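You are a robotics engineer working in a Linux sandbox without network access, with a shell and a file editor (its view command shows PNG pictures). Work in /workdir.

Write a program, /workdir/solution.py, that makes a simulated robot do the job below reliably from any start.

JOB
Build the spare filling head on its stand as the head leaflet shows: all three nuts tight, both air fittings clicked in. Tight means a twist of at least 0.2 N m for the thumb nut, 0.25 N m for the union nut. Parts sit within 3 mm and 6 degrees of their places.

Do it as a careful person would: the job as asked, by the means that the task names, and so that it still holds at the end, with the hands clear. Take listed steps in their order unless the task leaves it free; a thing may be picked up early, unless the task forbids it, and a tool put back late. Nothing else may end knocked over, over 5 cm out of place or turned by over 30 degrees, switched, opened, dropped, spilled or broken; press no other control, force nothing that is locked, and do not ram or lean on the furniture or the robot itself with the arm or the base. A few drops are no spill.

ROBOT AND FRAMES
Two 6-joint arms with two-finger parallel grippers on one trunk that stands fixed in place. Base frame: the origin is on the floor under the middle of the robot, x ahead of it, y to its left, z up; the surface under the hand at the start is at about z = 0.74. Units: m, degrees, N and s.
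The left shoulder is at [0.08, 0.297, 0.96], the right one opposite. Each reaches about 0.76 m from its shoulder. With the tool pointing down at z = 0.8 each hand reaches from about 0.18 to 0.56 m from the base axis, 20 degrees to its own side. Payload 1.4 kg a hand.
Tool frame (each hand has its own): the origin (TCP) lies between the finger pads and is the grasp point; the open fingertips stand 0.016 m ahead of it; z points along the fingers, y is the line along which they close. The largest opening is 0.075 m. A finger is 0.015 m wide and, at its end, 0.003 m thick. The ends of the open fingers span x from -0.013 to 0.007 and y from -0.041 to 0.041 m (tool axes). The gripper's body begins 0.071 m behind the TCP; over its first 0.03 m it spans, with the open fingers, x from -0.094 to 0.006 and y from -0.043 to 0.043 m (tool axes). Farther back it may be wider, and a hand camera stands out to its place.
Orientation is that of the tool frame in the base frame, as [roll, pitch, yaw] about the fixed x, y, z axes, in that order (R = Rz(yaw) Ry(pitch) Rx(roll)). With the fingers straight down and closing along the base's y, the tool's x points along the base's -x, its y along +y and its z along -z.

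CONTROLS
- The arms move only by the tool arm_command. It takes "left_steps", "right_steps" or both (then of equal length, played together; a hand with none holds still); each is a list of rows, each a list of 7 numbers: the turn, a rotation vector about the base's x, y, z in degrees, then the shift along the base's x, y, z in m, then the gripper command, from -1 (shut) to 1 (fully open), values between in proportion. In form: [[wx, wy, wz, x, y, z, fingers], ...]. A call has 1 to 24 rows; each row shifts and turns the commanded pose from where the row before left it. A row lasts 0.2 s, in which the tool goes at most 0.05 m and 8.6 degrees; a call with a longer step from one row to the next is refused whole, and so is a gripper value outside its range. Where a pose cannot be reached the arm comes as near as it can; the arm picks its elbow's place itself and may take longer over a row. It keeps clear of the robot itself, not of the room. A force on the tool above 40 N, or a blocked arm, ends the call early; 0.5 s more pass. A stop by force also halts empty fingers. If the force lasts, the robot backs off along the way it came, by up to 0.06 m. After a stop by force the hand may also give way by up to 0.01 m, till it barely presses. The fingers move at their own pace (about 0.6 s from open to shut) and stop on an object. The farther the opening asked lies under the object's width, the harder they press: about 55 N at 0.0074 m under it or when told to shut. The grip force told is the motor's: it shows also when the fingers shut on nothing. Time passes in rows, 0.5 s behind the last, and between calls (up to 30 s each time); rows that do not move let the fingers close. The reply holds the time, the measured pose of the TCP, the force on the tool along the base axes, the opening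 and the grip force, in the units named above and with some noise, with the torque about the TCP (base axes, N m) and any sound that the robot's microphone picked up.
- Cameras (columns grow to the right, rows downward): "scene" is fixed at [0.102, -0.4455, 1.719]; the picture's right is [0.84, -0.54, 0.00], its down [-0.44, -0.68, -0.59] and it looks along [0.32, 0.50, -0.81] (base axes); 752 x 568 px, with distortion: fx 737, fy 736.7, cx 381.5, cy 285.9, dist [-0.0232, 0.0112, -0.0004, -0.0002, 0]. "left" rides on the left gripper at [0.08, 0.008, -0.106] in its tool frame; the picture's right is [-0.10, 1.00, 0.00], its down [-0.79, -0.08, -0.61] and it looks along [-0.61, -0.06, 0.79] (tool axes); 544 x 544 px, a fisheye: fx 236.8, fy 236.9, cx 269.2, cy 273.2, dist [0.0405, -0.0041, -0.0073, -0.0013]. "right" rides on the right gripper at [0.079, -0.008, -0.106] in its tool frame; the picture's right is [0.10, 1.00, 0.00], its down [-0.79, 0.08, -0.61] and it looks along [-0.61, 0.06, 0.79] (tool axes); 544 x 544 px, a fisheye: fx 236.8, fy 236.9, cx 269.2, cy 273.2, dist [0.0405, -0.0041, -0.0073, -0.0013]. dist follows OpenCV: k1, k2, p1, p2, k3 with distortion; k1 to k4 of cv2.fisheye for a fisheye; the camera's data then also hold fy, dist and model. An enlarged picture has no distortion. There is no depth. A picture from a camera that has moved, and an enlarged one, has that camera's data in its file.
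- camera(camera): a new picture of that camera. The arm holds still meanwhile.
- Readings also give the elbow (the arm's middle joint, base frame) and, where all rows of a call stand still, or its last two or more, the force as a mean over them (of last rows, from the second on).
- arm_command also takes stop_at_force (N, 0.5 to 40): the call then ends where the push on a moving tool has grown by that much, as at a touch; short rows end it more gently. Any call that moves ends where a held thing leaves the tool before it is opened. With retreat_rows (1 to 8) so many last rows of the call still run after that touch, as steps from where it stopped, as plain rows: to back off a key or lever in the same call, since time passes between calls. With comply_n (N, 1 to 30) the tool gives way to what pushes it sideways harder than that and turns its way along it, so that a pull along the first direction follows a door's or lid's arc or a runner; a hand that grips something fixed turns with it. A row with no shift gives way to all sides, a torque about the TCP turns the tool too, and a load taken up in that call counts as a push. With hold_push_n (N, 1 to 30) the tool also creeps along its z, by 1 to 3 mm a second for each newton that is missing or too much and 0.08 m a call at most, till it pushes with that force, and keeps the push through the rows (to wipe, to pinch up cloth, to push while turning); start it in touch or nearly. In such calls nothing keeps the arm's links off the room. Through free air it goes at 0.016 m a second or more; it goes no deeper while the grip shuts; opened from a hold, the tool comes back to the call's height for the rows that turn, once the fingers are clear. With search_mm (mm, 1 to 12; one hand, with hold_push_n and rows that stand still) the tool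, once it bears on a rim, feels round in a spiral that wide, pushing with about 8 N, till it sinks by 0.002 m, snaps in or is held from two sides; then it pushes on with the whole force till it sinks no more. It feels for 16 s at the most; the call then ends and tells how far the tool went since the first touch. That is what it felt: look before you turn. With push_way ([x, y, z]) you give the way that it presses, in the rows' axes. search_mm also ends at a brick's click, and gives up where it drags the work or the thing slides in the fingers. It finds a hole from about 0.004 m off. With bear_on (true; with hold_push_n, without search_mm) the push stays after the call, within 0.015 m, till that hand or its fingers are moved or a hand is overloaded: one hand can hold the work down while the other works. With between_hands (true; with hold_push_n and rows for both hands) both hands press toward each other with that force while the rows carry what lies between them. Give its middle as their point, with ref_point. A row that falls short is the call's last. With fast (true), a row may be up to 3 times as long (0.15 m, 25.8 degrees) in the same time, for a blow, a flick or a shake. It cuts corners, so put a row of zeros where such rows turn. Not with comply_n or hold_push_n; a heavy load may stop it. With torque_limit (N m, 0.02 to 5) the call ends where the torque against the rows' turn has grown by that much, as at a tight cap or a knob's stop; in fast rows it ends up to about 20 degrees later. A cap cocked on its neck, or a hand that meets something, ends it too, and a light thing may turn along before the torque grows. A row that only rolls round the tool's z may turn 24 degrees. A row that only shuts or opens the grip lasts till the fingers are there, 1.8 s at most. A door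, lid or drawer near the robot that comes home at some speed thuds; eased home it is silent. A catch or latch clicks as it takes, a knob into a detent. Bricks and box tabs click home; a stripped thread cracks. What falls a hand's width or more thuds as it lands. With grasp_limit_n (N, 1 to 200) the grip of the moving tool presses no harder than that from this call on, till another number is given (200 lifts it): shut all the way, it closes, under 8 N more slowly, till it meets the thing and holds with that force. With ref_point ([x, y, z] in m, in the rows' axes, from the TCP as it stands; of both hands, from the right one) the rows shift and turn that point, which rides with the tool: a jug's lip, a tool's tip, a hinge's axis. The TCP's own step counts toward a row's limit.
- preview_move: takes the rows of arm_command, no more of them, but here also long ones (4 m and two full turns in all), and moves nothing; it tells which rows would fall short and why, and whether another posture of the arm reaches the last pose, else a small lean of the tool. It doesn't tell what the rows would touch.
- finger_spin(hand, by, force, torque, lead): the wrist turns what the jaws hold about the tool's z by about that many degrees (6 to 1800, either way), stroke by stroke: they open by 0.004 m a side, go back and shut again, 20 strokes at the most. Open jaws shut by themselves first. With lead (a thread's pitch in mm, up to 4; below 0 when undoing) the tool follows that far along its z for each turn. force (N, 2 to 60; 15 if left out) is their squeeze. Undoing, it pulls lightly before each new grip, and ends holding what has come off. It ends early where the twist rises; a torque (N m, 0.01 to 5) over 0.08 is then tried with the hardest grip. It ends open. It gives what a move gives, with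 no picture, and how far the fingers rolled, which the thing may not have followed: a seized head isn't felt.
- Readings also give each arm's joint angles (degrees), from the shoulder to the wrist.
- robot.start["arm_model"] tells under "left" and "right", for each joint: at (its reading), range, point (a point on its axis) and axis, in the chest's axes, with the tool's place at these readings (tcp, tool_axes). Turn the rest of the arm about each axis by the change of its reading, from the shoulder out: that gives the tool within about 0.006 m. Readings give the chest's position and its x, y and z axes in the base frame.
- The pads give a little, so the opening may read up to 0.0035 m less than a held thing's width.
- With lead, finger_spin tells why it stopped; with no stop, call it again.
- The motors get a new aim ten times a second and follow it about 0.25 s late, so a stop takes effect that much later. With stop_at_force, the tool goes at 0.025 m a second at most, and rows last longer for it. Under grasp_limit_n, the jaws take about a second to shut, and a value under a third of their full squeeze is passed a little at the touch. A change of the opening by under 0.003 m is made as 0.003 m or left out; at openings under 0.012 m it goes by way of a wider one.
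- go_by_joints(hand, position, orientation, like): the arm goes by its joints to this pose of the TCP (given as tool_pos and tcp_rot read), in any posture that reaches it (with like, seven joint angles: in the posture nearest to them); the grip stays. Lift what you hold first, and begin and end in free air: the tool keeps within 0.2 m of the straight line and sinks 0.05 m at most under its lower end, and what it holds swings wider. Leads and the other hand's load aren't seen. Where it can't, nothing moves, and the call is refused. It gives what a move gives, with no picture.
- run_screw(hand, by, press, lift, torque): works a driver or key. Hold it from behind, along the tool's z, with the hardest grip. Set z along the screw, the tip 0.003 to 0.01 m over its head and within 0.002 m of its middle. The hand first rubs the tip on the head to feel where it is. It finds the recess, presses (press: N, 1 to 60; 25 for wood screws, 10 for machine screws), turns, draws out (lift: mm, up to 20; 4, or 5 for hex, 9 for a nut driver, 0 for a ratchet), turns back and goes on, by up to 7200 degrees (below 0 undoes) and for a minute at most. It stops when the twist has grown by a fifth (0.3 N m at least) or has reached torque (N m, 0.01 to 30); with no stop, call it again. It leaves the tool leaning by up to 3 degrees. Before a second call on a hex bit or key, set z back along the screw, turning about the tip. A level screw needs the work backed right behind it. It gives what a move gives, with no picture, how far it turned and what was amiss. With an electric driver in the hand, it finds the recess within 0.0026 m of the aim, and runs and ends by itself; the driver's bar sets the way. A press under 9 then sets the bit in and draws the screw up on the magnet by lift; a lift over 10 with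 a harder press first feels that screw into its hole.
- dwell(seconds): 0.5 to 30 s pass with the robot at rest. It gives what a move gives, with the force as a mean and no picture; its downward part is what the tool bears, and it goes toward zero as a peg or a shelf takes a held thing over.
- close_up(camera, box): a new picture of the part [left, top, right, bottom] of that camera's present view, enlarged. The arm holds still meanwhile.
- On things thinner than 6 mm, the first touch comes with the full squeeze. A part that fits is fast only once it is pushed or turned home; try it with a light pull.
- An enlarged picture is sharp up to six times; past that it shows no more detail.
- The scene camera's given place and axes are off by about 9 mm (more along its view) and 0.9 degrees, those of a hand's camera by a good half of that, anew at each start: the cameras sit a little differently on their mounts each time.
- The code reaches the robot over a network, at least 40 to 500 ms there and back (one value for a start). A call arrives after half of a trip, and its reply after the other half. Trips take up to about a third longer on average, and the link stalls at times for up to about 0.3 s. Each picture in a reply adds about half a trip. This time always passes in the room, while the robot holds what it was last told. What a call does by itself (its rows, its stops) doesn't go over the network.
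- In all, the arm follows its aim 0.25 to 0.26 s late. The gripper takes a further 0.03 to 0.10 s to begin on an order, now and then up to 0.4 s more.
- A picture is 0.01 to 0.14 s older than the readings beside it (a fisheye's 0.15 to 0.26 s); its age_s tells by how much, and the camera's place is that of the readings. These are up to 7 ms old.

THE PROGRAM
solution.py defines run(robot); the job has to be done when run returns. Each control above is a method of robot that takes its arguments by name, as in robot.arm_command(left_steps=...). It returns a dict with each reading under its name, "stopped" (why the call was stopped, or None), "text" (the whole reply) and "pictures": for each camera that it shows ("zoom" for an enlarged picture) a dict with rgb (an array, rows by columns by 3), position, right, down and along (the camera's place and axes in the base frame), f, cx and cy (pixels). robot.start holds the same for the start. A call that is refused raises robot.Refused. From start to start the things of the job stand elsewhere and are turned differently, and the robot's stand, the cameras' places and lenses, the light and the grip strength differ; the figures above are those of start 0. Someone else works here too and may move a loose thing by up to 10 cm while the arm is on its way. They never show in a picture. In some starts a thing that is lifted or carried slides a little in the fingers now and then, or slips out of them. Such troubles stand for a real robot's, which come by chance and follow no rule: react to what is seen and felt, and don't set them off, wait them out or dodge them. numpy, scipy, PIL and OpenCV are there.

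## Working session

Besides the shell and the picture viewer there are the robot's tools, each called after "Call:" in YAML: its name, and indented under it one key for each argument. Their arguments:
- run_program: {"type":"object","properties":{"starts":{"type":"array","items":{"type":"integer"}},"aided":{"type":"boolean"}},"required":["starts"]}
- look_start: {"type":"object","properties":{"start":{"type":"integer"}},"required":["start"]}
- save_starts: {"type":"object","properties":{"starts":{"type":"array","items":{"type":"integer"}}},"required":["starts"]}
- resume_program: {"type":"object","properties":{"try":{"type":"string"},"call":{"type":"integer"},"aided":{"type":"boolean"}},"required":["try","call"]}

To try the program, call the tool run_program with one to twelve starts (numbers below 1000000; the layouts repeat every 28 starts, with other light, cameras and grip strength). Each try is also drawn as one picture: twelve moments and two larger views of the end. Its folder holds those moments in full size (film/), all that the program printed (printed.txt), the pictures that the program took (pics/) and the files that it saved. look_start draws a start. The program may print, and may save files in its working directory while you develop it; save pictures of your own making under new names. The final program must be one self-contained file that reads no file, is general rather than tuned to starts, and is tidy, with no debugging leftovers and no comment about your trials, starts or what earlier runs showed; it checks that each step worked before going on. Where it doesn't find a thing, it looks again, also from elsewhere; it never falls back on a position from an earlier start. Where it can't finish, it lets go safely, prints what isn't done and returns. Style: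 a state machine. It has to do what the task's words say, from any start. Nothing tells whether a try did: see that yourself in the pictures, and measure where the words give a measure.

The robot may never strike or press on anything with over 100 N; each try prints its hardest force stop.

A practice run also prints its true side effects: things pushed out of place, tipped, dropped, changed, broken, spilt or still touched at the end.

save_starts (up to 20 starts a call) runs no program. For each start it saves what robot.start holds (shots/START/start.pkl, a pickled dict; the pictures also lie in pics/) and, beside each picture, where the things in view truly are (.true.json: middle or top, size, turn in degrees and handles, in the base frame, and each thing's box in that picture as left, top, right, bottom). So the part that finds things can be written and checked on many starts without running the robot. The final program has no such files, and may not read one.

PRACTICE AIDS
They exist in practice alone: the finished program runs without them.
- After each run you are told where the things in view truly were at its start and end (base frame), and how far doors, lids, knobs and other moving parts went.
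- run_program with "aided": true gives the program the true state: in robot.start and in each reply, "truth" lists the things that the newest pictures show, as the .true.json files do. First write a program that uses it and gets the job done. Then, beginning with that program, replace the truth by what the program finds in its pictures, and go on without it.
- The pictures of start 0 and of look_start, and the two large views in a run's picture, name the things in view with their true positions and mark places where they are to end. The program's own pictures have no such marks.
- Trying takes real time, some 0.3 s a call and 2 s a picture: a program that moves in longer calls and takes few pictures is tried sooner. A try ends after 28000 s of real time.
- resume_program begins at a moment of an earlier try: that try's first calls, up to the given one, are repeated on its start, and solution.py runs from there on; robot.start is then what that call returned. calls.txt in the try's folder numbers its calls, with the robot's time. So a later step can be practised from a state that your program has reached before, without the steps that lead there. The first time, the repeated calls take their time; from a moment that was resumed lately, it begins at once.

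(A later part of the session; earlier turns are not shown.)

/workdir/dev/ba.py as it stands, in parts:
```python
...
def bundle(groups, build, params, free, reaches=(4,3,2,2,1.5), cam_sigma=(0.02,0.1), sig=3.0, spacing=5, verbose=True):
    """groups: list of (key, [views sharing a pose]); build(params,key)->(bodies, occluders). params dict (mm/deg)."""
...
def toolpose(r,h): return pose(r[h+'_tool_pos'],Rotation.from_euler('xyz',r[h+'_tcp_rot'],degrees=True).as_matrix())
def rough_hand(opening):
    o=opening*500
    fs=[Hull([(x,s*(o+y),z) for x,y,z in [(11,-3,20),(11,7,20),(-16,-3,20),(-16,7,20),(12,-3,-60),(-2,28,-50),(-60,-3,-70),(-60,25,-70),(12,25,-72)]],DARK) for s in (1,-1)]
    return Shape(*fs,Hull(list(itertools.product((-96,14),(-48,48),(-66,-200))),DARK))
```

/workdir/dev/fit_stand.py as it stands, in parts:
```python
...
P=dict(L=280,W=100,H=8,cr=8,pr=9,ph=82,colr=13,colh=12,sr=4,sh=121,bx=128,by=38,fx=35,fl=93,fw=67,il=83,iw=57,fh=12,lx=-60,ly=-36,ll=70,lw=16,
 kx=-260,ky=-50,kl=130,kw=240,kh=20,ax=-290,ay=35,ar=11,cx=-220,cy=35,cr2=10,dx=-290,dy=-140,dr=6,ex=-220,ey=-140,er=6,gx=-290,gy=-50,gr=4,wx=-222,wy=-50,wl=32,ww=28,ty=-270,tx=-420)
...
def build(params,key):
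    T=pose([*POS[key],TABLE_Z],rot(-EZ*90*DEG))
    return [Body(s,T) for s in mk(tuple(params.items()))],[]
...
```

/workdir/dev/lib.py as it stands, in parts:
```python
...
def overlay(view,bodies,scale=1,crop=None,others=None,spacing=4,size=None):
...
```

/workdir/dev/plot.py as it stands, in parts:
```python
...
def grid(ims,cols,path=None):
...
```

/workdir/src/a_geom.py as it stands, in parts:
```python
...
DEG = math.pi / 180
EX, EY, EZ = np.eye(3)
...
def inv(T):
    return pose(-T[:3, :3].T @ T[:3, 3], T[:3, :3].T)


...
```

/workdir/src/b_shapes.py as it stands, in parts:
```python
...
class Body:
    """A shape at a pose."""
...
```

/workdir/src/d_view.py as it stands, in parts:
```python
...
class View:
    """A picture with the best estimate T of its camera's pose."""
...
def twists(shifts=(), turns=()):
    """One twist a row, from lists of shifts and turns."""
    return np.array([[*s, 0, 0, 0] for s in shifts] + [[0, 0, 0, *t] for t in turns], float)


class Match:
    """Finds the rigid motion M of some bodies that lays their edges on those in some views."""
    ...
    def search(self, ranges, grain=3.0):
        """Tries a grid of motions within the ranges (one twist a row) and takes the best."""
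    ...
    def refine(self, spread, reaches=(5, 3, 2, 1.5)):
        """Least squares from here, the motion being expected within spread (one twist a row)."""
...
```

View /workdir/dev/p.png

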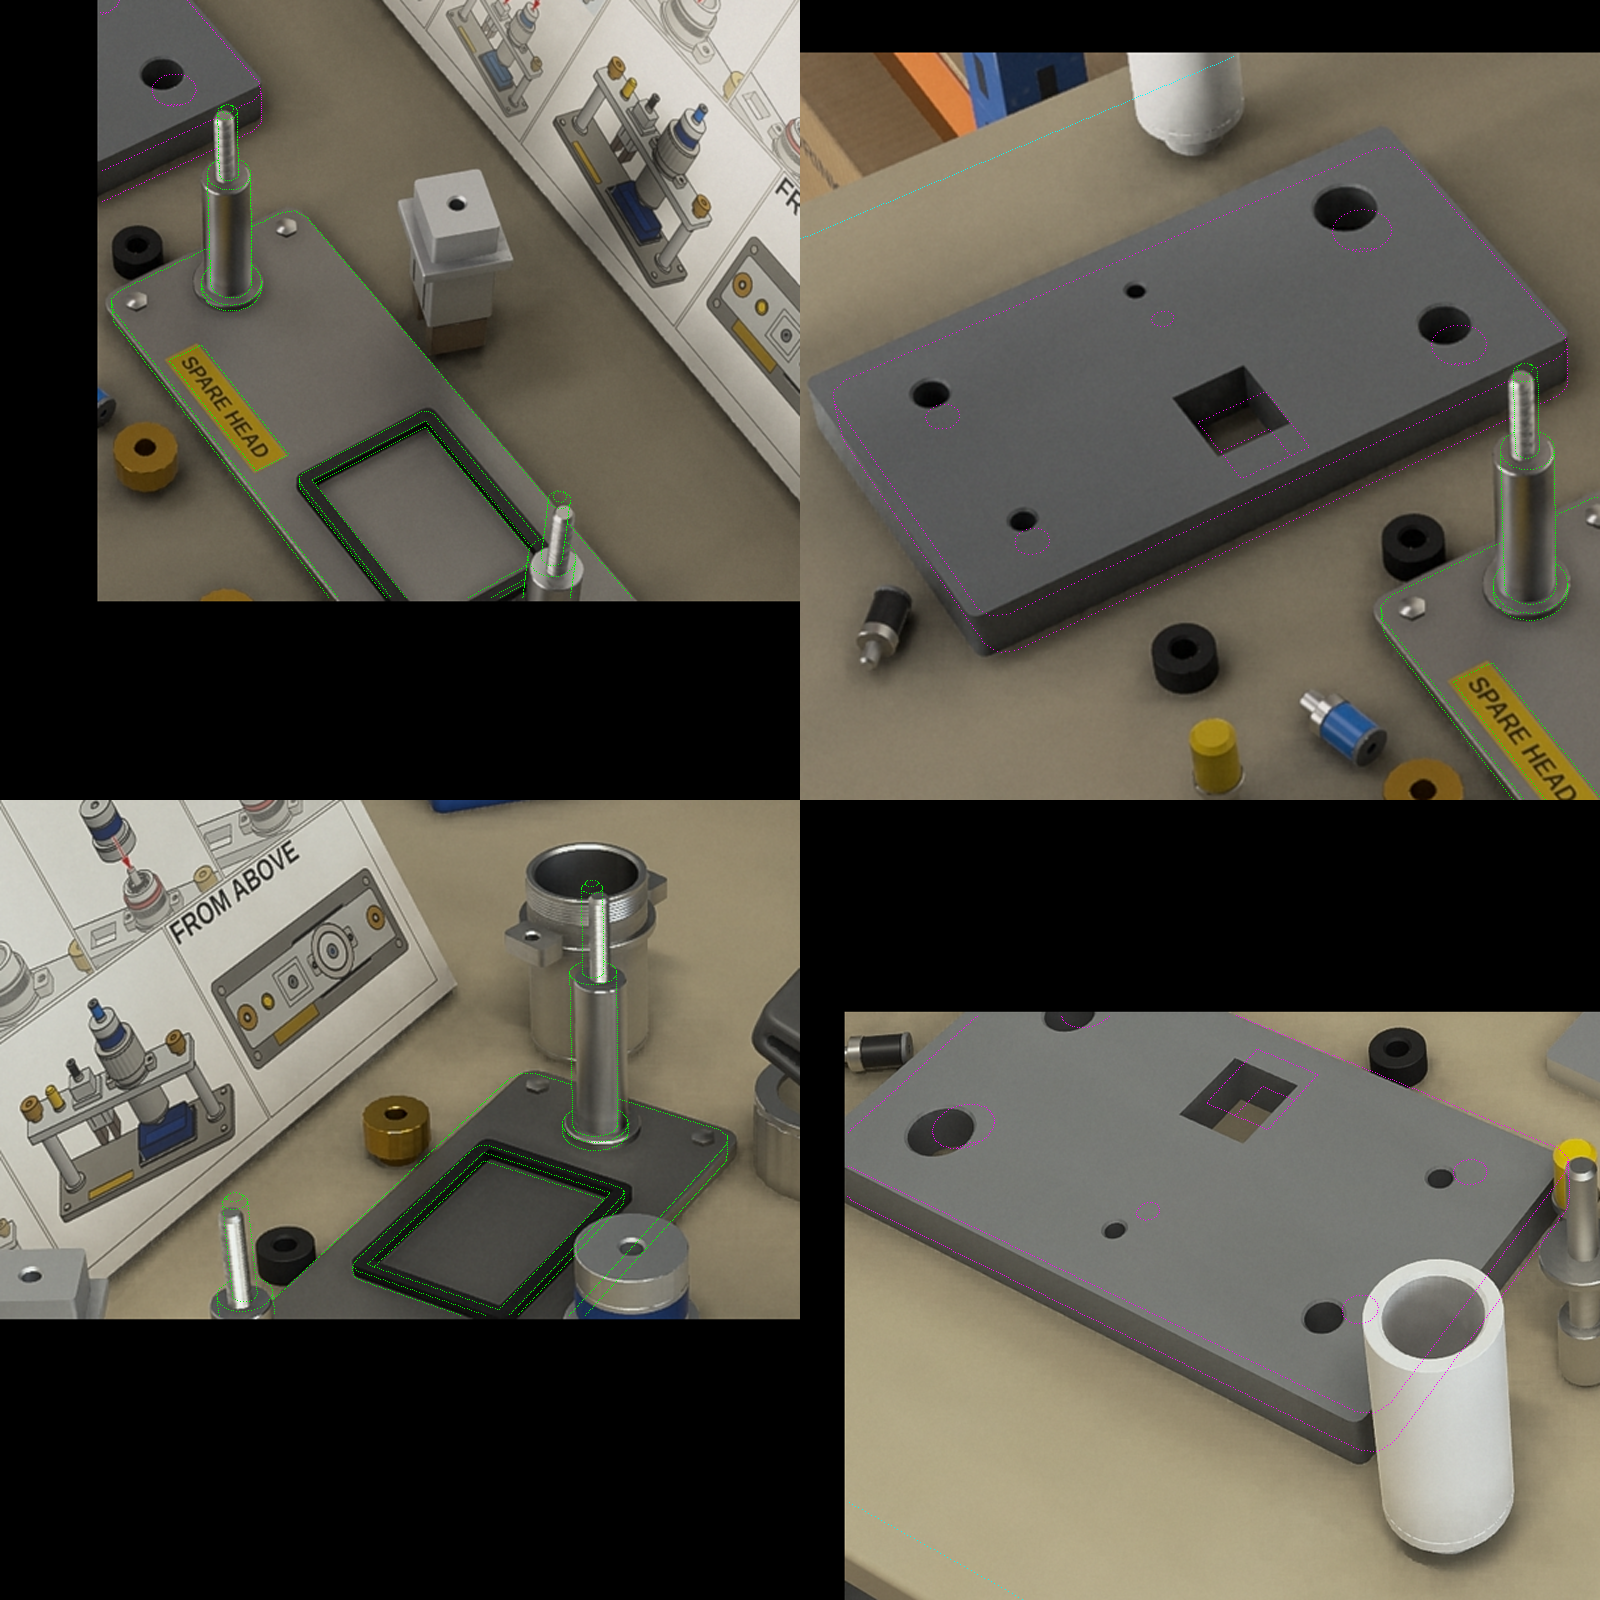

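```bash
cd /workdir; cat > dev/fit_stand2.py <<'EOF'
from fit_stand import *
P.update(kx=-263,ky=-50,kl=140,kw=245,ax=-298,ay=35,cx=-228,cy=35,dx=-298,dy=-140,ex=-228,ey=-140,gx=-298,gy=-52,wx=-228,wy=-52,sh=118,ph=80,tx=-430,ty=-275)
groups=[];logs={}
for s in range(4):
    log=logs[s]=pickle.load(open(f'runs/006_start{s}/log.pkl','rb'))
    V=[View(l[2]) for l in log if l[0]=='survey']
    B=build(P,s)[0]
    m=Match(V[:1],B[:2],spacing=3).search(twists([EX*.06,EY*.06]),1.5).refine(np.diag([.03]*3+[.03]*3),(4,3,2,2))
    for v in V: v.T=inv(m.M)@v.T
    groups.append((s,V))
free=[k for k in P if k not in('bx','by','cr')]
bundle(groups,build,P,free,reaches=(8,6,5,4,3,2),sig=5)
fish=[]
for s in range(4):
    B=build(P,s)[0]; sups=[]
    for l in logs[s]:
        if l[0]!='cal': continue
        v=View(l[2]); h=l[1]; Tt=toolpose(l[3],h); hand=Body(rough_hand(l[3][h+'_opening']),Tt); v.screens=[hand]
        m=Match([v],B,about=Tt[:3,3],spacing=4).search(twists(turns=np.eye(3)*9*DEG),3)
        m.search(twists(turns=np.eye(3)*2*DEG),1.5).refine(np.diag([.01]*3+[.1]*3),(6,5,4,3,2,2,1.5))
        v.T=inv(m.M)@v.T; hand.T=inv(m.M)@hand.T; sups.append(round(m.support,2)); v.l=l
        if m.support>0.3: fish.append((s,[v]))
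    print(s,sups)
bundle(groups+fish,build,P,free,reaches=(3,2,1.5,1.5),sig=5)
pickle.dump((P,[(s,v[0].l[1],v[0].l[3],v[0].told,v[0].T) for s,v in fish],[(s,V[0].told,V[0].T) for s,V in groups]),open('dev/cal.pkl','wb'))
grid([overlay(fish[i][1][0],build(P,fish[i][0])[0],1.5,spacing=2) for i in (8,60)],2,'dev/p.png')
EOF
time python3 dev/fit_stand2.py
```

```text
reach 8 support 0.545 27554
reach 6 support 0.581 27482
reach 5 support 0.579 27549
reach 4 support 0.556 27570
reach 3 support 0.52 27536
reach 2 support 0.461 27651
L=280.24(0.10) W=100.91(0.04) H=6.66(0.14) pr=9.25(0.03) ph=77.77(0.08) colr=12.71(0.05) colh=8.68(0.08) sr=3.00(0.03) sh=116.01(0.11) fx=35.52(0.05) fl=92.98(0.09) fw=68.25(0.05) il=83.71(0.13) iw=56.66(0.05) fh=12.14(0.04) lx=-59.25(0.10) ly=-36.00(0.04) ll=70.41(0.19) lw=15.67(0.07) kx=-263.49(0.07) ky=-50.53(0.04) kl=136.54(0.08) kw=242.76(0.06) kh=21.58(0.04) ax=-296.45(0.09) ay=34.49(0.08) ar=11.79(0.05) cx=-225.87(0.09) cy=34.87(0.08) cr2=9.44(0.06) dx=-296.34(0.13) dy=-136.80(0.12) dr=6.42(0.08) ex=-226.08(0.12) ey=-136.83(0.11) er=4.47(0.07) gx=-301.46(0.13) gy=-51.36(0.12) gr=3.47(0.08) wx=-230.52(0.08) wy=-50.67(0.06) wl=33.06(0.12) ww=29.22(0.10) ty=-274.80(0.05) tx=-432.63(0.09)
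0 [0.59, 0.57, 0.58, 0.62, 0.61, 0.62, 0.55, 0.6, 0.54, 0.5, 0.6, 0.59, 0.62, 0.57, 0.6, 0.55, 0.57, 0.51, 0.58, 0.66, 0.59, 0.6, 0.52, 0.57, 0.59, 0.6, 0.6, 0.57, 0.57, 0.57, 0.47, 0.6, 0.57, 0.55, 0.61, 0.65, 0.57, 0.55, 0.58, 0.49, 0.44, 0.5, 0.54, 0.45, 0.55, 0.57]
1 [0.55, 0.56, 0.49, 0.63, 0.58, 0.63, 0.57, 0.59, 0.56, 0.6, 0.59, 0.59, 0.58, 0.5, 0.6, 0.58, 0.56, 0.56, 0.55, 0.66, 0.57, 0.55, 0.65, 0.56, 0.64, 0.63, 0.63, 0.57, 0.57, 0.58, 0.6, 0.62, 0.54, 0.59, 0.61, 0.61, 0.55, 0.59, 0.63, 0.41, 0.53, 0.55, 0.6, 0.48, 0.57, 0.48]
2 [0.58, 0.61, 0.6, 0.65, 0.57, 0.61, 0.62, 0.62, 0.63, 0.61, 0.58, 0.63, 0.65, 0.57, 0.57, 0.61, 0.59, 0.59, 0.53, 0.64, 0.53, 0.58, 0.6, 0.65, 0.52, 0.59, 0.58, 0.62, 0.58, 0.53, 0.59, 0.63, 0.46, 0.61, 0.58, 0.54, 0.52, 0.59, 0.56, 0.57, 0.64, 0.63, 0.58, 0.56, 0.57, 0.58]
3 [0.55, 0.66, 0.45, 0.6, 0.59, 0.62, 0.41, 0.57, 0.58, 0.59, 0.54, 0.64, 0.6, 0.57, 0.5, 0.49, 0.58, 0.62, 0.34, 0.63, 0.67, 0.57, 0.61, 0.62, 0.61, 0.55, 0.4, 0.57, 0.56, 0.59, 0.59, 0.6, 0.66, 0.53, 0.66, 0.63, 0.64, 0.59, 0.62, 0.58, 0.59, 0.61, 0.58, 0.58, 0.58, 0.59]
reach 3 support 0.61 137962
reach 2 support 0.541 137666
reach 1.5 support 0.489 137461
reach 1.5 support 0.491 137386
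L=280.33(0.08) W=100.56(0.04) H=7.63(0.04) pr=9.25(0.02) ph=78.46(0.07) colr=12.94(0.04) colh=9.17(0.08) sr=2.87(0.03) sh=116.65(0.07) fx=35.94(0.03) fl=94.39(0.06) fw=68.12(0.05) il=82.46(0.06) iw=56.38(0.05) fh=12.42(0.04) lx=-59.43(0.08) ly=-35.96(0.03) ll=70.61(0.15) lw=15.69(0.06) kx=-262.32(0.06) ky=-50.45(0.03) kl=133.97(0.07) kw=242.03(0.06) kh=22.10(0.04) ax=-296.23(0.08) ay=34.54(0.08) ar=11.45(0.05) cx=-225.77(0.08) cy=34.82(0.07) cr2=9.14(0.05) dx=-296.41(0.11) dy=-136.48(0.09) dr=6.12(0.06) ex=-225.95(0.09) ey=-136.48(0.08) er=4.12(0.05) gx=-301.52(0.10) gy=-51.01(0.09) gr=3.42(0.06) wx=-230.60(0.06) wy=-50.37(0.05) wl=33.12(0.09) ww=29.08(0.08) ty=-273.55(0.05) tx=-431.96(0.08)
real	1m21.026s
user	1m32.336s
sys	0m2.670s
```

View /workdir/dev/p.png

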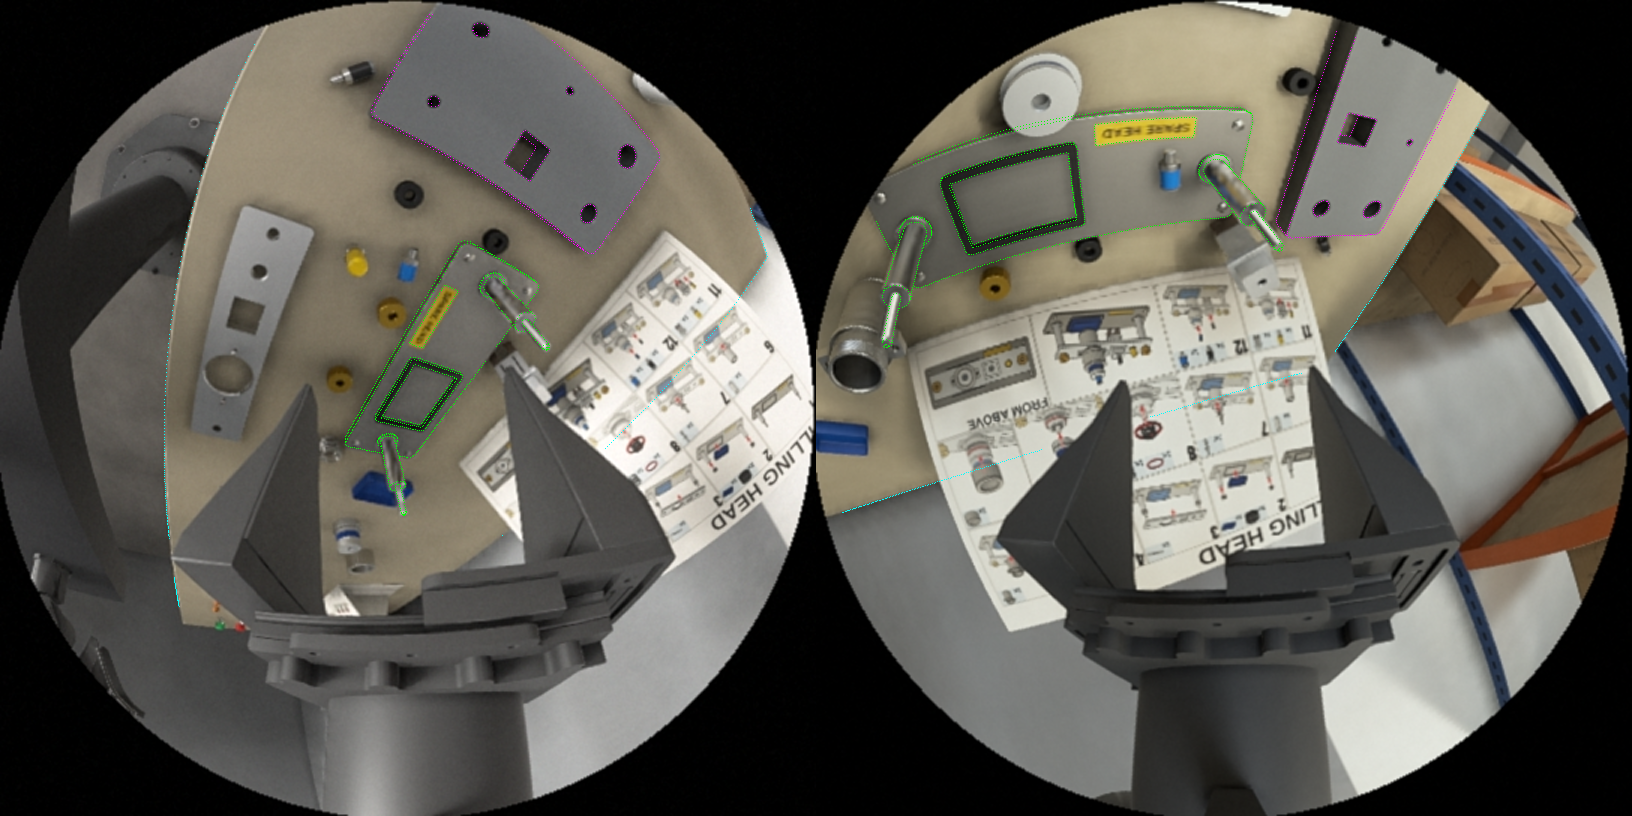

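```bash
cd /workdir; ls; ls src dev runs; wc -l src/*.py dev/*.py
```

```text
dev
pics
runs
shots
solution.py
src
start0
dev:
ba.py
cal.pkl
exp_head.py
fit_stand.py
fit_stand2.py
kin0.py
lay.py
leaf.png
leaf.py
lib.py
m.png
m0.png
m1.png
p.png
plot.py
t.py

runs:
002_start0
003_start0
004_start0
004_start1
006_start0
006_start1
006_start2
006_start3
007_start0
008_start0
008_start3

src:
a_geom.py
b_shapes.py
c_models.py
d_view.py
  176 src/a_geom.py
  254 src/b_shapes.py
   12 src/c_models.py
  231 src/d_view.py
   54 dev/ba.py
   44 dev/exp_head.py
   29 dev/fit_stand.py
   26 dev/fit_stand2.py
   27 dev/kin0.py
   17 dev/lay.py
   21 dev/leaf.py
   26 dev/lib.py
   26 dev/plot.py
   14 dev/t.py
  957 total
```

```bash
cd /workdir; cat src/a_geom.py src/b_shapes.py src/c_models.py
```

```text
import functools
import itertools
import math

import cv2
import numpy as np
from scipy import ndimage
from scipy.spatial import ConvexHull
from scipy.spatial.transform import Rotation

MM = 0.001
DEG = math.pi / 180
EX, EY, EZ = np.eye(3)
HANDS = ("left", "right")


# --------------------------------------------------------------------------
# Poses (4 x 4 matrices)
# --------------------------------------------------------------------------

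def unit(v):
    v = np.asarray(v, float)
    return v / np.maximum(np.linalg.norm(v, axis=-1, keepdims=True), 1e-12)


def norm(v):
    return float(np.linalg.norm(v))


def wrap(angle, period=2 * math.pi):
    return (angle + period / 2) % period - period / 2


def rot(vector):
    return cv2.Rodrigues(np.asarray(vector, float))[0]


def rotvec(matrix):
    return Rotation.from_matrix(matrix).as_rotvec()


def pose(position=(0, 0, 0), rotation=None):
    T = np.eye(4)
    T[:3, 3] = position
    if rotation is not None:
        T[:3, :3] = rotation
    return T


def inv(T):
    return pose(-T[:3, :3].T @ T[:3, 3], T[:3, :3].T)


def apply(T, points):
    return np.asarray(points) @ T[:3, :3].T + T[:3, 3]


def shifted(T, vector):
    return pose(T[:3, 3] + vector, T[:3, :3])


def turned(T, vector, about):
    R = rot(vector)
    return pose(about + R @ (T[:3, 3] - about), R @ T[:3, :3])


def between(A, B, share):
    turn = rotvec(B[:3, :3] @ A[:3, :3].T)
    return pose(A[:3, 3] + share * (B[:3, 3] - A[:3, 3]), rot(share * turn) @ A[:3, :3])


def gap(A, B):
    """Shift and turn, in base axes, that lead from pose A to pose B."""
    return B[:3, 3] - A[:3, 3], rotvec(B[:3, :3] @ A[:3, :3].T)


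def swing(a, b):
    """The smallest turn, as a rotation vector, that lays direction a on b."""
    axis = np.cross(a, b)
    if norm(axis) < 1e-9:
        axis = np.cross(a, EX if abs(a[0]) < 0.9 else EY) * 1e-9
    return unit(axis) * math.atan2(norm(axis), np.dot(a, b))


def heading(angle):
    return np.array([math.cos(angle), math.sin(angle), 0.0])


def other(hand):
    return HANDS[1 - HANDS.index(hand)]


# --------------------------------------------------------------------------
# Arm kinematics
# --------------------------------------------------------------------------

class Chain:
    """Closed-form kinematics of one arm.

    The angles are swivel, shoulder, elbow, wrist pitch, wrist yaw and roll,
    in radians; all are zero with the upper arm upright and the tool ahead.
    """
    SHOULDER, UPPER, FORE = 0.020, 0.264, (0.245, 0.060)
    WRIST, HAND, OFF_AXIS = 0.074, 0.1663, 0.044
    TOOL = np.array([[0.0, 0, 1], [0, 1, 0], [-1, 0, 0]])
    MOTORS = [0, 1, 3, 4, 5, 6]
    MIDDLE = np.array([0, 0, 90, 0, 90, 0])

    def __init__(self, start, hand):
        model = start["arm_model"][hand]
        side = -1 if hand == "left" else 1
        self.sign = np.array([side, 1, 1, 1, -side, side])
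        self.foot = np.array([*model["point"][0][:2], round(start["chest position"][2], 2)])
        ends = self.angles(np.array(model["range"]).T)
        self.low, self.high = ends.min(0), ends.max(0)

    def angles(self, reading):
        return (np.asarray(reading)[..., self.MOTORS] - self.MIDDLE) * self.sign * DEG

    def links(self, q):
        """Tool pose, a point on each joint's axis, and the axes."""
        R1 = rot(EZ * q[0])
        R2 = R1 @ rot(EY * q[1])
        R3 = R2 @ rot(EY * q[2])
        R4 = R3 @ rot(EY * q[3])
        R5 = R4 @ rot(EZ * q[4])
        R = R5 @ rot(EX * q[5]) @ self.TOOL
        shoulder = self.foot + R1[:, 0] * self.SHOULDER
        elbow = shoulder + R2[:, 2] * self.UPPER
        pitch = elbow + R3[:, 0] * self.FORE[0] + R3[:, 2] * self.FORE[1]
        wrist = pitch + R4[:, 0] * self.WRIST
        tcp = wrist + R[:, 2] * self.HAND + R[:, 0] * self.OFF_AXIS
        points = np.array([self.foot, shoulder, elbow, pitch, wrist, wrist])
        axes = np.array([EZ, R1[:, 1], R1[:, 1], R1[:, 1], R4[:, 2], R5[:, 0]])
        return pose(tcp, R), points, axes

    def tool(self, q):
        return self.links(q)[0]

    def jacobian(self, q):
        T, points, axes = self.links(q)
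        return np.vstack([np.cross(axes, T[:3, 3] - points).T, axes.T])

    def solve(self, T):
        """Angles for one pose or a stack of poses, and the room left to the joints' ends."""
        T = np.asarray(T)
        x, y, z, p = (T[..., :3, i] for i in range(4))
        w = p - z * self.HAND - x * self.OFF_AXIS - self.foot
        swivel = np.arctan2(w[..., 1], w[..., 0])
        c, s = np.cos(swivel), np.sin(swivel)
        yaw = np.arcsin(np.clip(c * z[..., 1] - s * z[..., 0], -1, 1))
        slope = np.arctan2(-z[..., 2], c * z[..., 0] + s * z[..., 1])
        up = np.stack([c * np.sin(slope), s * np.sin(slope), np.cos(slope)], -1)
        roll = np.arctan2((y * up).sum(-1), -(x * up).sum(-1))
        out = np.hypot(w[..., 0], w[..., 1]) - self.SHOULDER - self.WRIST * np.cos(slope)
        rise = w[..., 2] + self.WRIST * np.sin(slope)
        fore = math.hypot(*self.FORE)
        cosine = (out ** 2 + rise ** 2 - self.UPPER ** 2 - fore ** 2) / (2 * self.UPPER * fore)
        bend = np.arccos(np.clip(cosine, -1, 1))
        shoulder = np.arctan2(out, rise) - np.arctan2(fore * np.sin(bend), self.UPPER + fore * np.cos(bend))
        elbow = bend - math.atan2(*self.FORE)
        q = np.stack([swivel, shoulder, elbow, slope - shoulder - elbow, yaw, roll], -1)
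        room = np.minimum(q - self.low, self.high - q).min(-1)
        return q, np.minimum(room, bend - 15 * DEG) - np.maximum(cosine - 1, 0)

    def read(self, reply, hand):
        """Best estimate of the angles from a reply's joint, tool and elbow readings."""
        q = self.angles(reply[hand + "_joint angles"])
        R = Rotation.from_euler("xyz", reply[hand + "_tcp_rot"], degrees=True).as_matrix()
        T, points, axes = self.links(q)
        elbow = np.cross(axes, points[2] - points).T * [1, 1, 0, 0, 0, 0]
        A = np.vstack([self.jacobian(q), elbow, np.eye(6)])
        b = np.concatenate([*gap(T, pose(reply[hand + "_tool_pos"], R)),
                            reply[hand + "_elbow"] - points[2], np.zeros(6)])
        weight = 1 / np.repeat([0.1 * MM, 0.05 * DEG, 0.3 * MM, 0.04 * DEG], [3, 3, 3, 6])
        return q + np.linalg.lstsq(A * weight[:, None], b * weight, rcond=None)[0]


# --------------------------------------------------------------------------
# Solids: their edges, where rays meet them, and how far points are from them
# --------------------------------------------------------------------------

def line_samples(a, b, step):
    count = max(1, round(norm(b - a) / step))
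    share = (np.arange(count)[:, None] + 0.5) / count
    return np.hstack([a + share * (b - a), np.tile(unit(b - a), (count, 1))])


def circle_samples(centre, radius, step):
    angle = np.linspace(0, 2 * math.pi, max(8, round(2 * math.pi * radius / step)), endpoint=False)
    c, s, zero = np.cos(angle), np.sin(angle), 0 * angle
    return np.hstack([centre + radius * np.stack([c, s, zero], 1), np.stack([-s, c, zero], 1)])


def rectangle(length, width, corner=0.0, at=(0, 0)):
    points = []
    for k, (sx, sy) in enumerate([(1, 1), (-1, 1), (-1, -1), (1, -1)]):
        for angle in (k + np.linspace(0, 1, 3 if corner else 1)) * math.pi / 2:
            points.append([at[0] + sx * (length / 2 - corner) + corner * math.cos(angle),
                           at[1] + sy * (width / 2 - corner) + corner * math.sin(angle)])
    return np.array(points)


def outside_by(outline, xy):
    """How far points lie outside a convex, anticlockwise outline."""
    along = unit(np.roll(outline, -1, 0) - outline)
    outward = np.stack([along[:, 1], -along[:, 0]], 1)
    return (xy @ outward.T - (outline * outward).sum(1)).max(-1)


class Lathe:
    """A turned solid. Rows are (radius, height[, paint from here on]) in mm, up the outside."""

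    def __init__(self, rows, at=(0, 0)):
        self.at = np.array([*at, 0]) * MM
        self.profile = np.array([row[:2] for row in rows], float) * MM
        self.paints = list(itertools.accumulate(rows, lambda paint, row: (row + (paint,))[2], initial=0))[1:]
        radius = self.profile[:, 0].max()
        self.low = self.at + [-radius, -radius, self.profile[:, 1].min()]
        self.high = self.at + [radius, radius, self.profile[:, 1].max()]

    def faces(self):
        return zip(self.profile, np.roll(self.profile, -1, 0), self.paints)

    def creases(self, step):
        return [circle_samples(self.at + EZ * z, r, step) for r, z in self.profile if r > 0]

    def outlines(self, eye, step):
        eye = eye - self.at
        found = []
        for (r0, z0), (r1, z1), _ in self.faces():
            if z1 - z0 > step / 2:
                cosine = (r0 + (r1 - r0) / (z1 - z0) * (eye[2] - z0)) / (norm(eye[:2]) + 1e-9)
                for side in (-1, 1) if abs(cosine) < 1 else ():
                    way = heading(math.atan2(eye[1], eye[0]) + side * math.acos(cosine))
                    found.append(line_samples(self.at + way * r0 + EZ * z0, self.at + way * r1 + EZ * z1, step))
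        return found

    def hits(self, eye, rays):
        ox, oy, oz = eye - self.at
        dx, dy, dz = rays.T
        flat, toward, off = dx * dx + dy * dy, ox * dx + oy * dy, ox * ox + oy * oy
        for (r0, z0), (r1, z1), paint in self.faces():
            if z0 == z1:
                t = (z0 - oz) / dz
                square = off + t * (2 * toward + t * flat)
                yield t, (square - r0 * r0) * (square - r1 * r1) <= 0, paint
            elif r0 + r1 > 0:
                slope = (r1 - r0) / (z1 - z0)
                r = r0 + slope * (oz - z0)
                a, b = flat - (slope * dz) ** 2 + 1e-12, toward - r * slope * dz
                square = b * b - a * (off - r * r)
                t = (-b - np.sign(z1 - z0) * np.sqrt(np.abs(square))) / a
                z = oz + t * dz
                yield t, (square > 0) & ((z - z0) * (z - z1) <= 0), paint

    def distance(self, points):
        p = points - self.at
        radius, z = np.hypot(p[:, 0], p[:, 1]), p[:, 2]
        nearest = np.full(len(p), np.inf)
        for (r0, z0), (r1, z1), _ in self.faces():
            if z1 > z0:
                aside = radius - np.interp(z, [z0, z1], [r0, r1])
                nearest = np.minimum(nearest, corner_distance(aside, np.maximum(z0 - z, z - z1)))
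        return nearest


class Slab:
    """An upright prism, in mm, with convex windows and round bores (x, y, radius) through it."""

    def __init__(self, outline, bottom, top, paint, windows=(), bores=()):
        self.outline, self.paint = outline * MM, paint
        self.windows = [window * MM for window in windows]
        self.bores = np.array(bores, float).reshape(-1, 3) * MM
        self.low = np.append(self.outline.min(0), bottom * MM)
        self.high = np.append(self.outline.max(0), top * MM)
        loops = [self.outline] + self.windows
        self.walls = np.vstack(loops), np.vstack([np.roll(loop, -1, 0) for loop in loops])

    def creases(self, step):
        found = []
        for z in {self.low[2], self.high[2]}:
            found += [line_samples(np.append(a, z), np.append(b, z), step) for a, b in zip(*self.walls)
                      if norm(b - a) > step / 2]
            found += [circle_samples(np.array([x, y, z]), r, step) for x, y, r in self.bores]
        return found

    def outlines(self, eye, step):
        if self.high[2] - self.low[2] < step:
            return []
        to = self.outline - eye[:2]
        ahead = to.mean(0)
        bearing = np.arctan2(to @ [-ahead[1], ahead[0]], to @ ahead)
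        corners = self.outline if len(to) == 4 else self.outline[[bearing.argmin(), bearing.argmax()]]
        return [line_samples(np.append(c, self.low[2]), np.append(c, self.high[2]), step) for c in corners]

    def hits(self, eye, rays):
        t = ((self.high[2] if eye[2] > self.low[2] else self.low[2]) - eye[2]) / rays[:, 2]
        xy = eye[:2] + t[:, None] * rays[:, :2]
        yield t, self.aside(xy) <= 0, self.paint
        a, along = self.walls[0] - eye[:2], self.walls[1] - self.walls[0]
        cross = rays[:, :1] * along[:, 1] - rays[:, 1:2] * along[:, 0] + 1e-15
        t = (a[:, 0] * along[:, 1] - a[:, 1] * along[:, 0]) / cross
        share = (a[:, 0] * rays[:, 1:2] - a[:, 1] * rays[:, :1]) / cross
        z = eye[2] + t * rays[:, 2:]
        t = np.where((t > 0) & (abs(share - 0.5) <= 0.5) & (z > self.low[2]) & (z < self.high[2]), t, np.inf).min(1)
        yield t, np.isfinite(t), self.paint
        flat = (rays[:, :2] ** 2).sum(1) + 1e-12
        for x, y, r in self.bores:
            off = eye[:2] - (x, y)
            toward = rays[:, :2] @ off
            square = toward ** 2 - flat * (off @ off - r * r)
            t = (np.sqrt(np.abs(square)) - toward) / flat
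            z = eye[2] + t * rays[:, 2]
            yield t, (square > 0) & (z > self.low[2]) & (z < self.high[2]), self.paint

    def aside(self, xy):
        far = outside_by(self.outline, xy)
        for window in self.windows:
            far = np.maximum(far, -outside_by(window, xy))
        for x, y, r in self.bores:
            far = np.maximum(far, r - np.hypot(xy[:, 0] - x, xy[:, 1] - y))
        return far

    def distance(self, points):
        z = points[:, 2]
        return corner_distance(self.aside(points[:, :2]), np.maximum(self.low[2] - z, z - self.high[2]))


class Hull:
    """The convex hull of some points, in mm. It hides and obstructs but offers no edges."""

    def __init__(self, points, paint):
        self.points, self.paint = np.array(points, float) * MM, paint
        self.planes = np.unique(ConvexHull(self.points).equations.round(7), axis=0)
        self.low, self.high = self.points.min(0), self.points.max(0)

    def creases(self, step):
        return []

    def outlines(self, eye, step):
        return []

    def hits(self, eye, rays):
        rate = rays @ self.planes[:, :3].T + 1e-15
        t = -(self.planes[:, :3] @ eye + self.planes[:, 3]) / rate
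        enter = np.where(rate < 0, t, -np.inf).max(1)
        yield enter, enter < np.where(rate > 0, t, np.inf).min(1), self.paint

    def distance(self, points):
        return (points @ self.planes[:, :3].T + self.planes[:, 3]).max(1)


def corner_distance(a, b):
    return np.hypot(np.maximum(a, 0), np.maximum(b, 0)) + np.minimum(np.maximum(a, b), 0)


class Shape:
    """A union of solids."""

    def __init__(self, *solids):
        self.solids = solids
        self.low = np.min([solid.low for solid in solids], 0)
        self.high = np.max([solid.high for solid in solids], 0)
        self.middle, self.radius = (self.low + self.high) / 2, norm(self.high - self.low) / 2
        self.corners = np.array(list(itertools.product(*zip(self.low, self.high))))

    @functools.lru_cache(maxsize=200)
    def creases(self, step):
        return np.vstack([np.zeros((0, 6))] + [row for solid in self.solids for row in solid.creases(step)])

    def edges(self, eye, step):
        """Rows of a point and a direction along the creases and the outline seen from eye."""
        return np.vstack([self.creases(step)] + [row for solid in self.solids for row in solid.outlines(eye, step)])

    def cast(self, eye, rays):
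        """For unit rays from eye: the distance to the surface, and its paint."""
        depth, paints = np.full(len(rays), np.inf), np.zeros(len(rays), int)
        for solid in self.solids:
            to = (solid.low + solid.high) / 2 - eye
            near = np.flatnonzero(to @ to - np.maximum(rays @ to, 0) ** 2 <= norm(solid.high - solid.low) ** 2 / 4)
            if len(near):
                for t, met, paint in solid.hits(eye, rays[near] + 1e-12):
                    met = met & (t > 0) & (t < depth[near])
                    depth[near[met]], paints[near[met]] = t[met], paint
        return depth, paints

    def distance(self, points):
        return np.min([solid.distance(points) for solid in self.solids], 0)


class Body:
    """A shape at a pose."""

    def __init__(self, shape, T):
        self.shape, self.T = shape, T

    @property
    def middle(self):
        return apply(self.T, self.shape.middle)

    def cast(self, eye, rays):
        return self.shape.cast(apply(inv(self.T), eye), rays @ self.T[:3, :3])

    def distance(self, points, within):
        """Distance of points from the body; only exact up to within."""
        local = apply(inv(self.T), points)
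        far = np.maximum(self.shape.low - local, local - self.shape.high).max(1)
        near = far < within
        if near.any():
            far[near] = self.shape.distance(local[near])
        return far


def cast(bodies, eye, rays):
    """For unit rays from eye: distance, paint and index of the first body met."""
    depth, paints, which = np.full(len(rays), np.inf), np.zeros(len(rays), int), np.full(len(rays), -1)
    for index, body in enumerate(bodies):
        to = body.middle - eye
        near = np.flatnonzero(to @ to - np.maximum(rays @ to, 0) ** 2 <= body.shape.radius ** 2)
        if len(near):
            t, paint = body.cast(eye, rays[near])
            first = t < depth[near]
            depth[near[first]], paints[near[first]], which[near[first]] = t[first], paint[first], index
    return depth, paints, which


def in_sight(points, eye, bodies):
    distance = np.linalg.norm(points - eye, axis=1)
    return cast(bodies, eye, (points - eye) / distance[:, None])[0] > distance - 0.3 * MM


# --------------------------------------------------------------------------
# The things of the job (sizes in mm; each frame has its origin at the foot, z up)
# --------------------------------------------------------------------------

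TABLE_Z = 0.740
NOTHING, BEIGE, GREY, STEEL, LIGHT, WHITE, BLACK, NAVY, BLUE, RED, OCHRE, YELLOW, BROWN, DARK = range(14)


def rod(radius, bottom, top, paint, at=(0, 0)):
    return Lathe([(0, bottom, paint), (radius, bottom), (radius, top), (0, top)], at)
```

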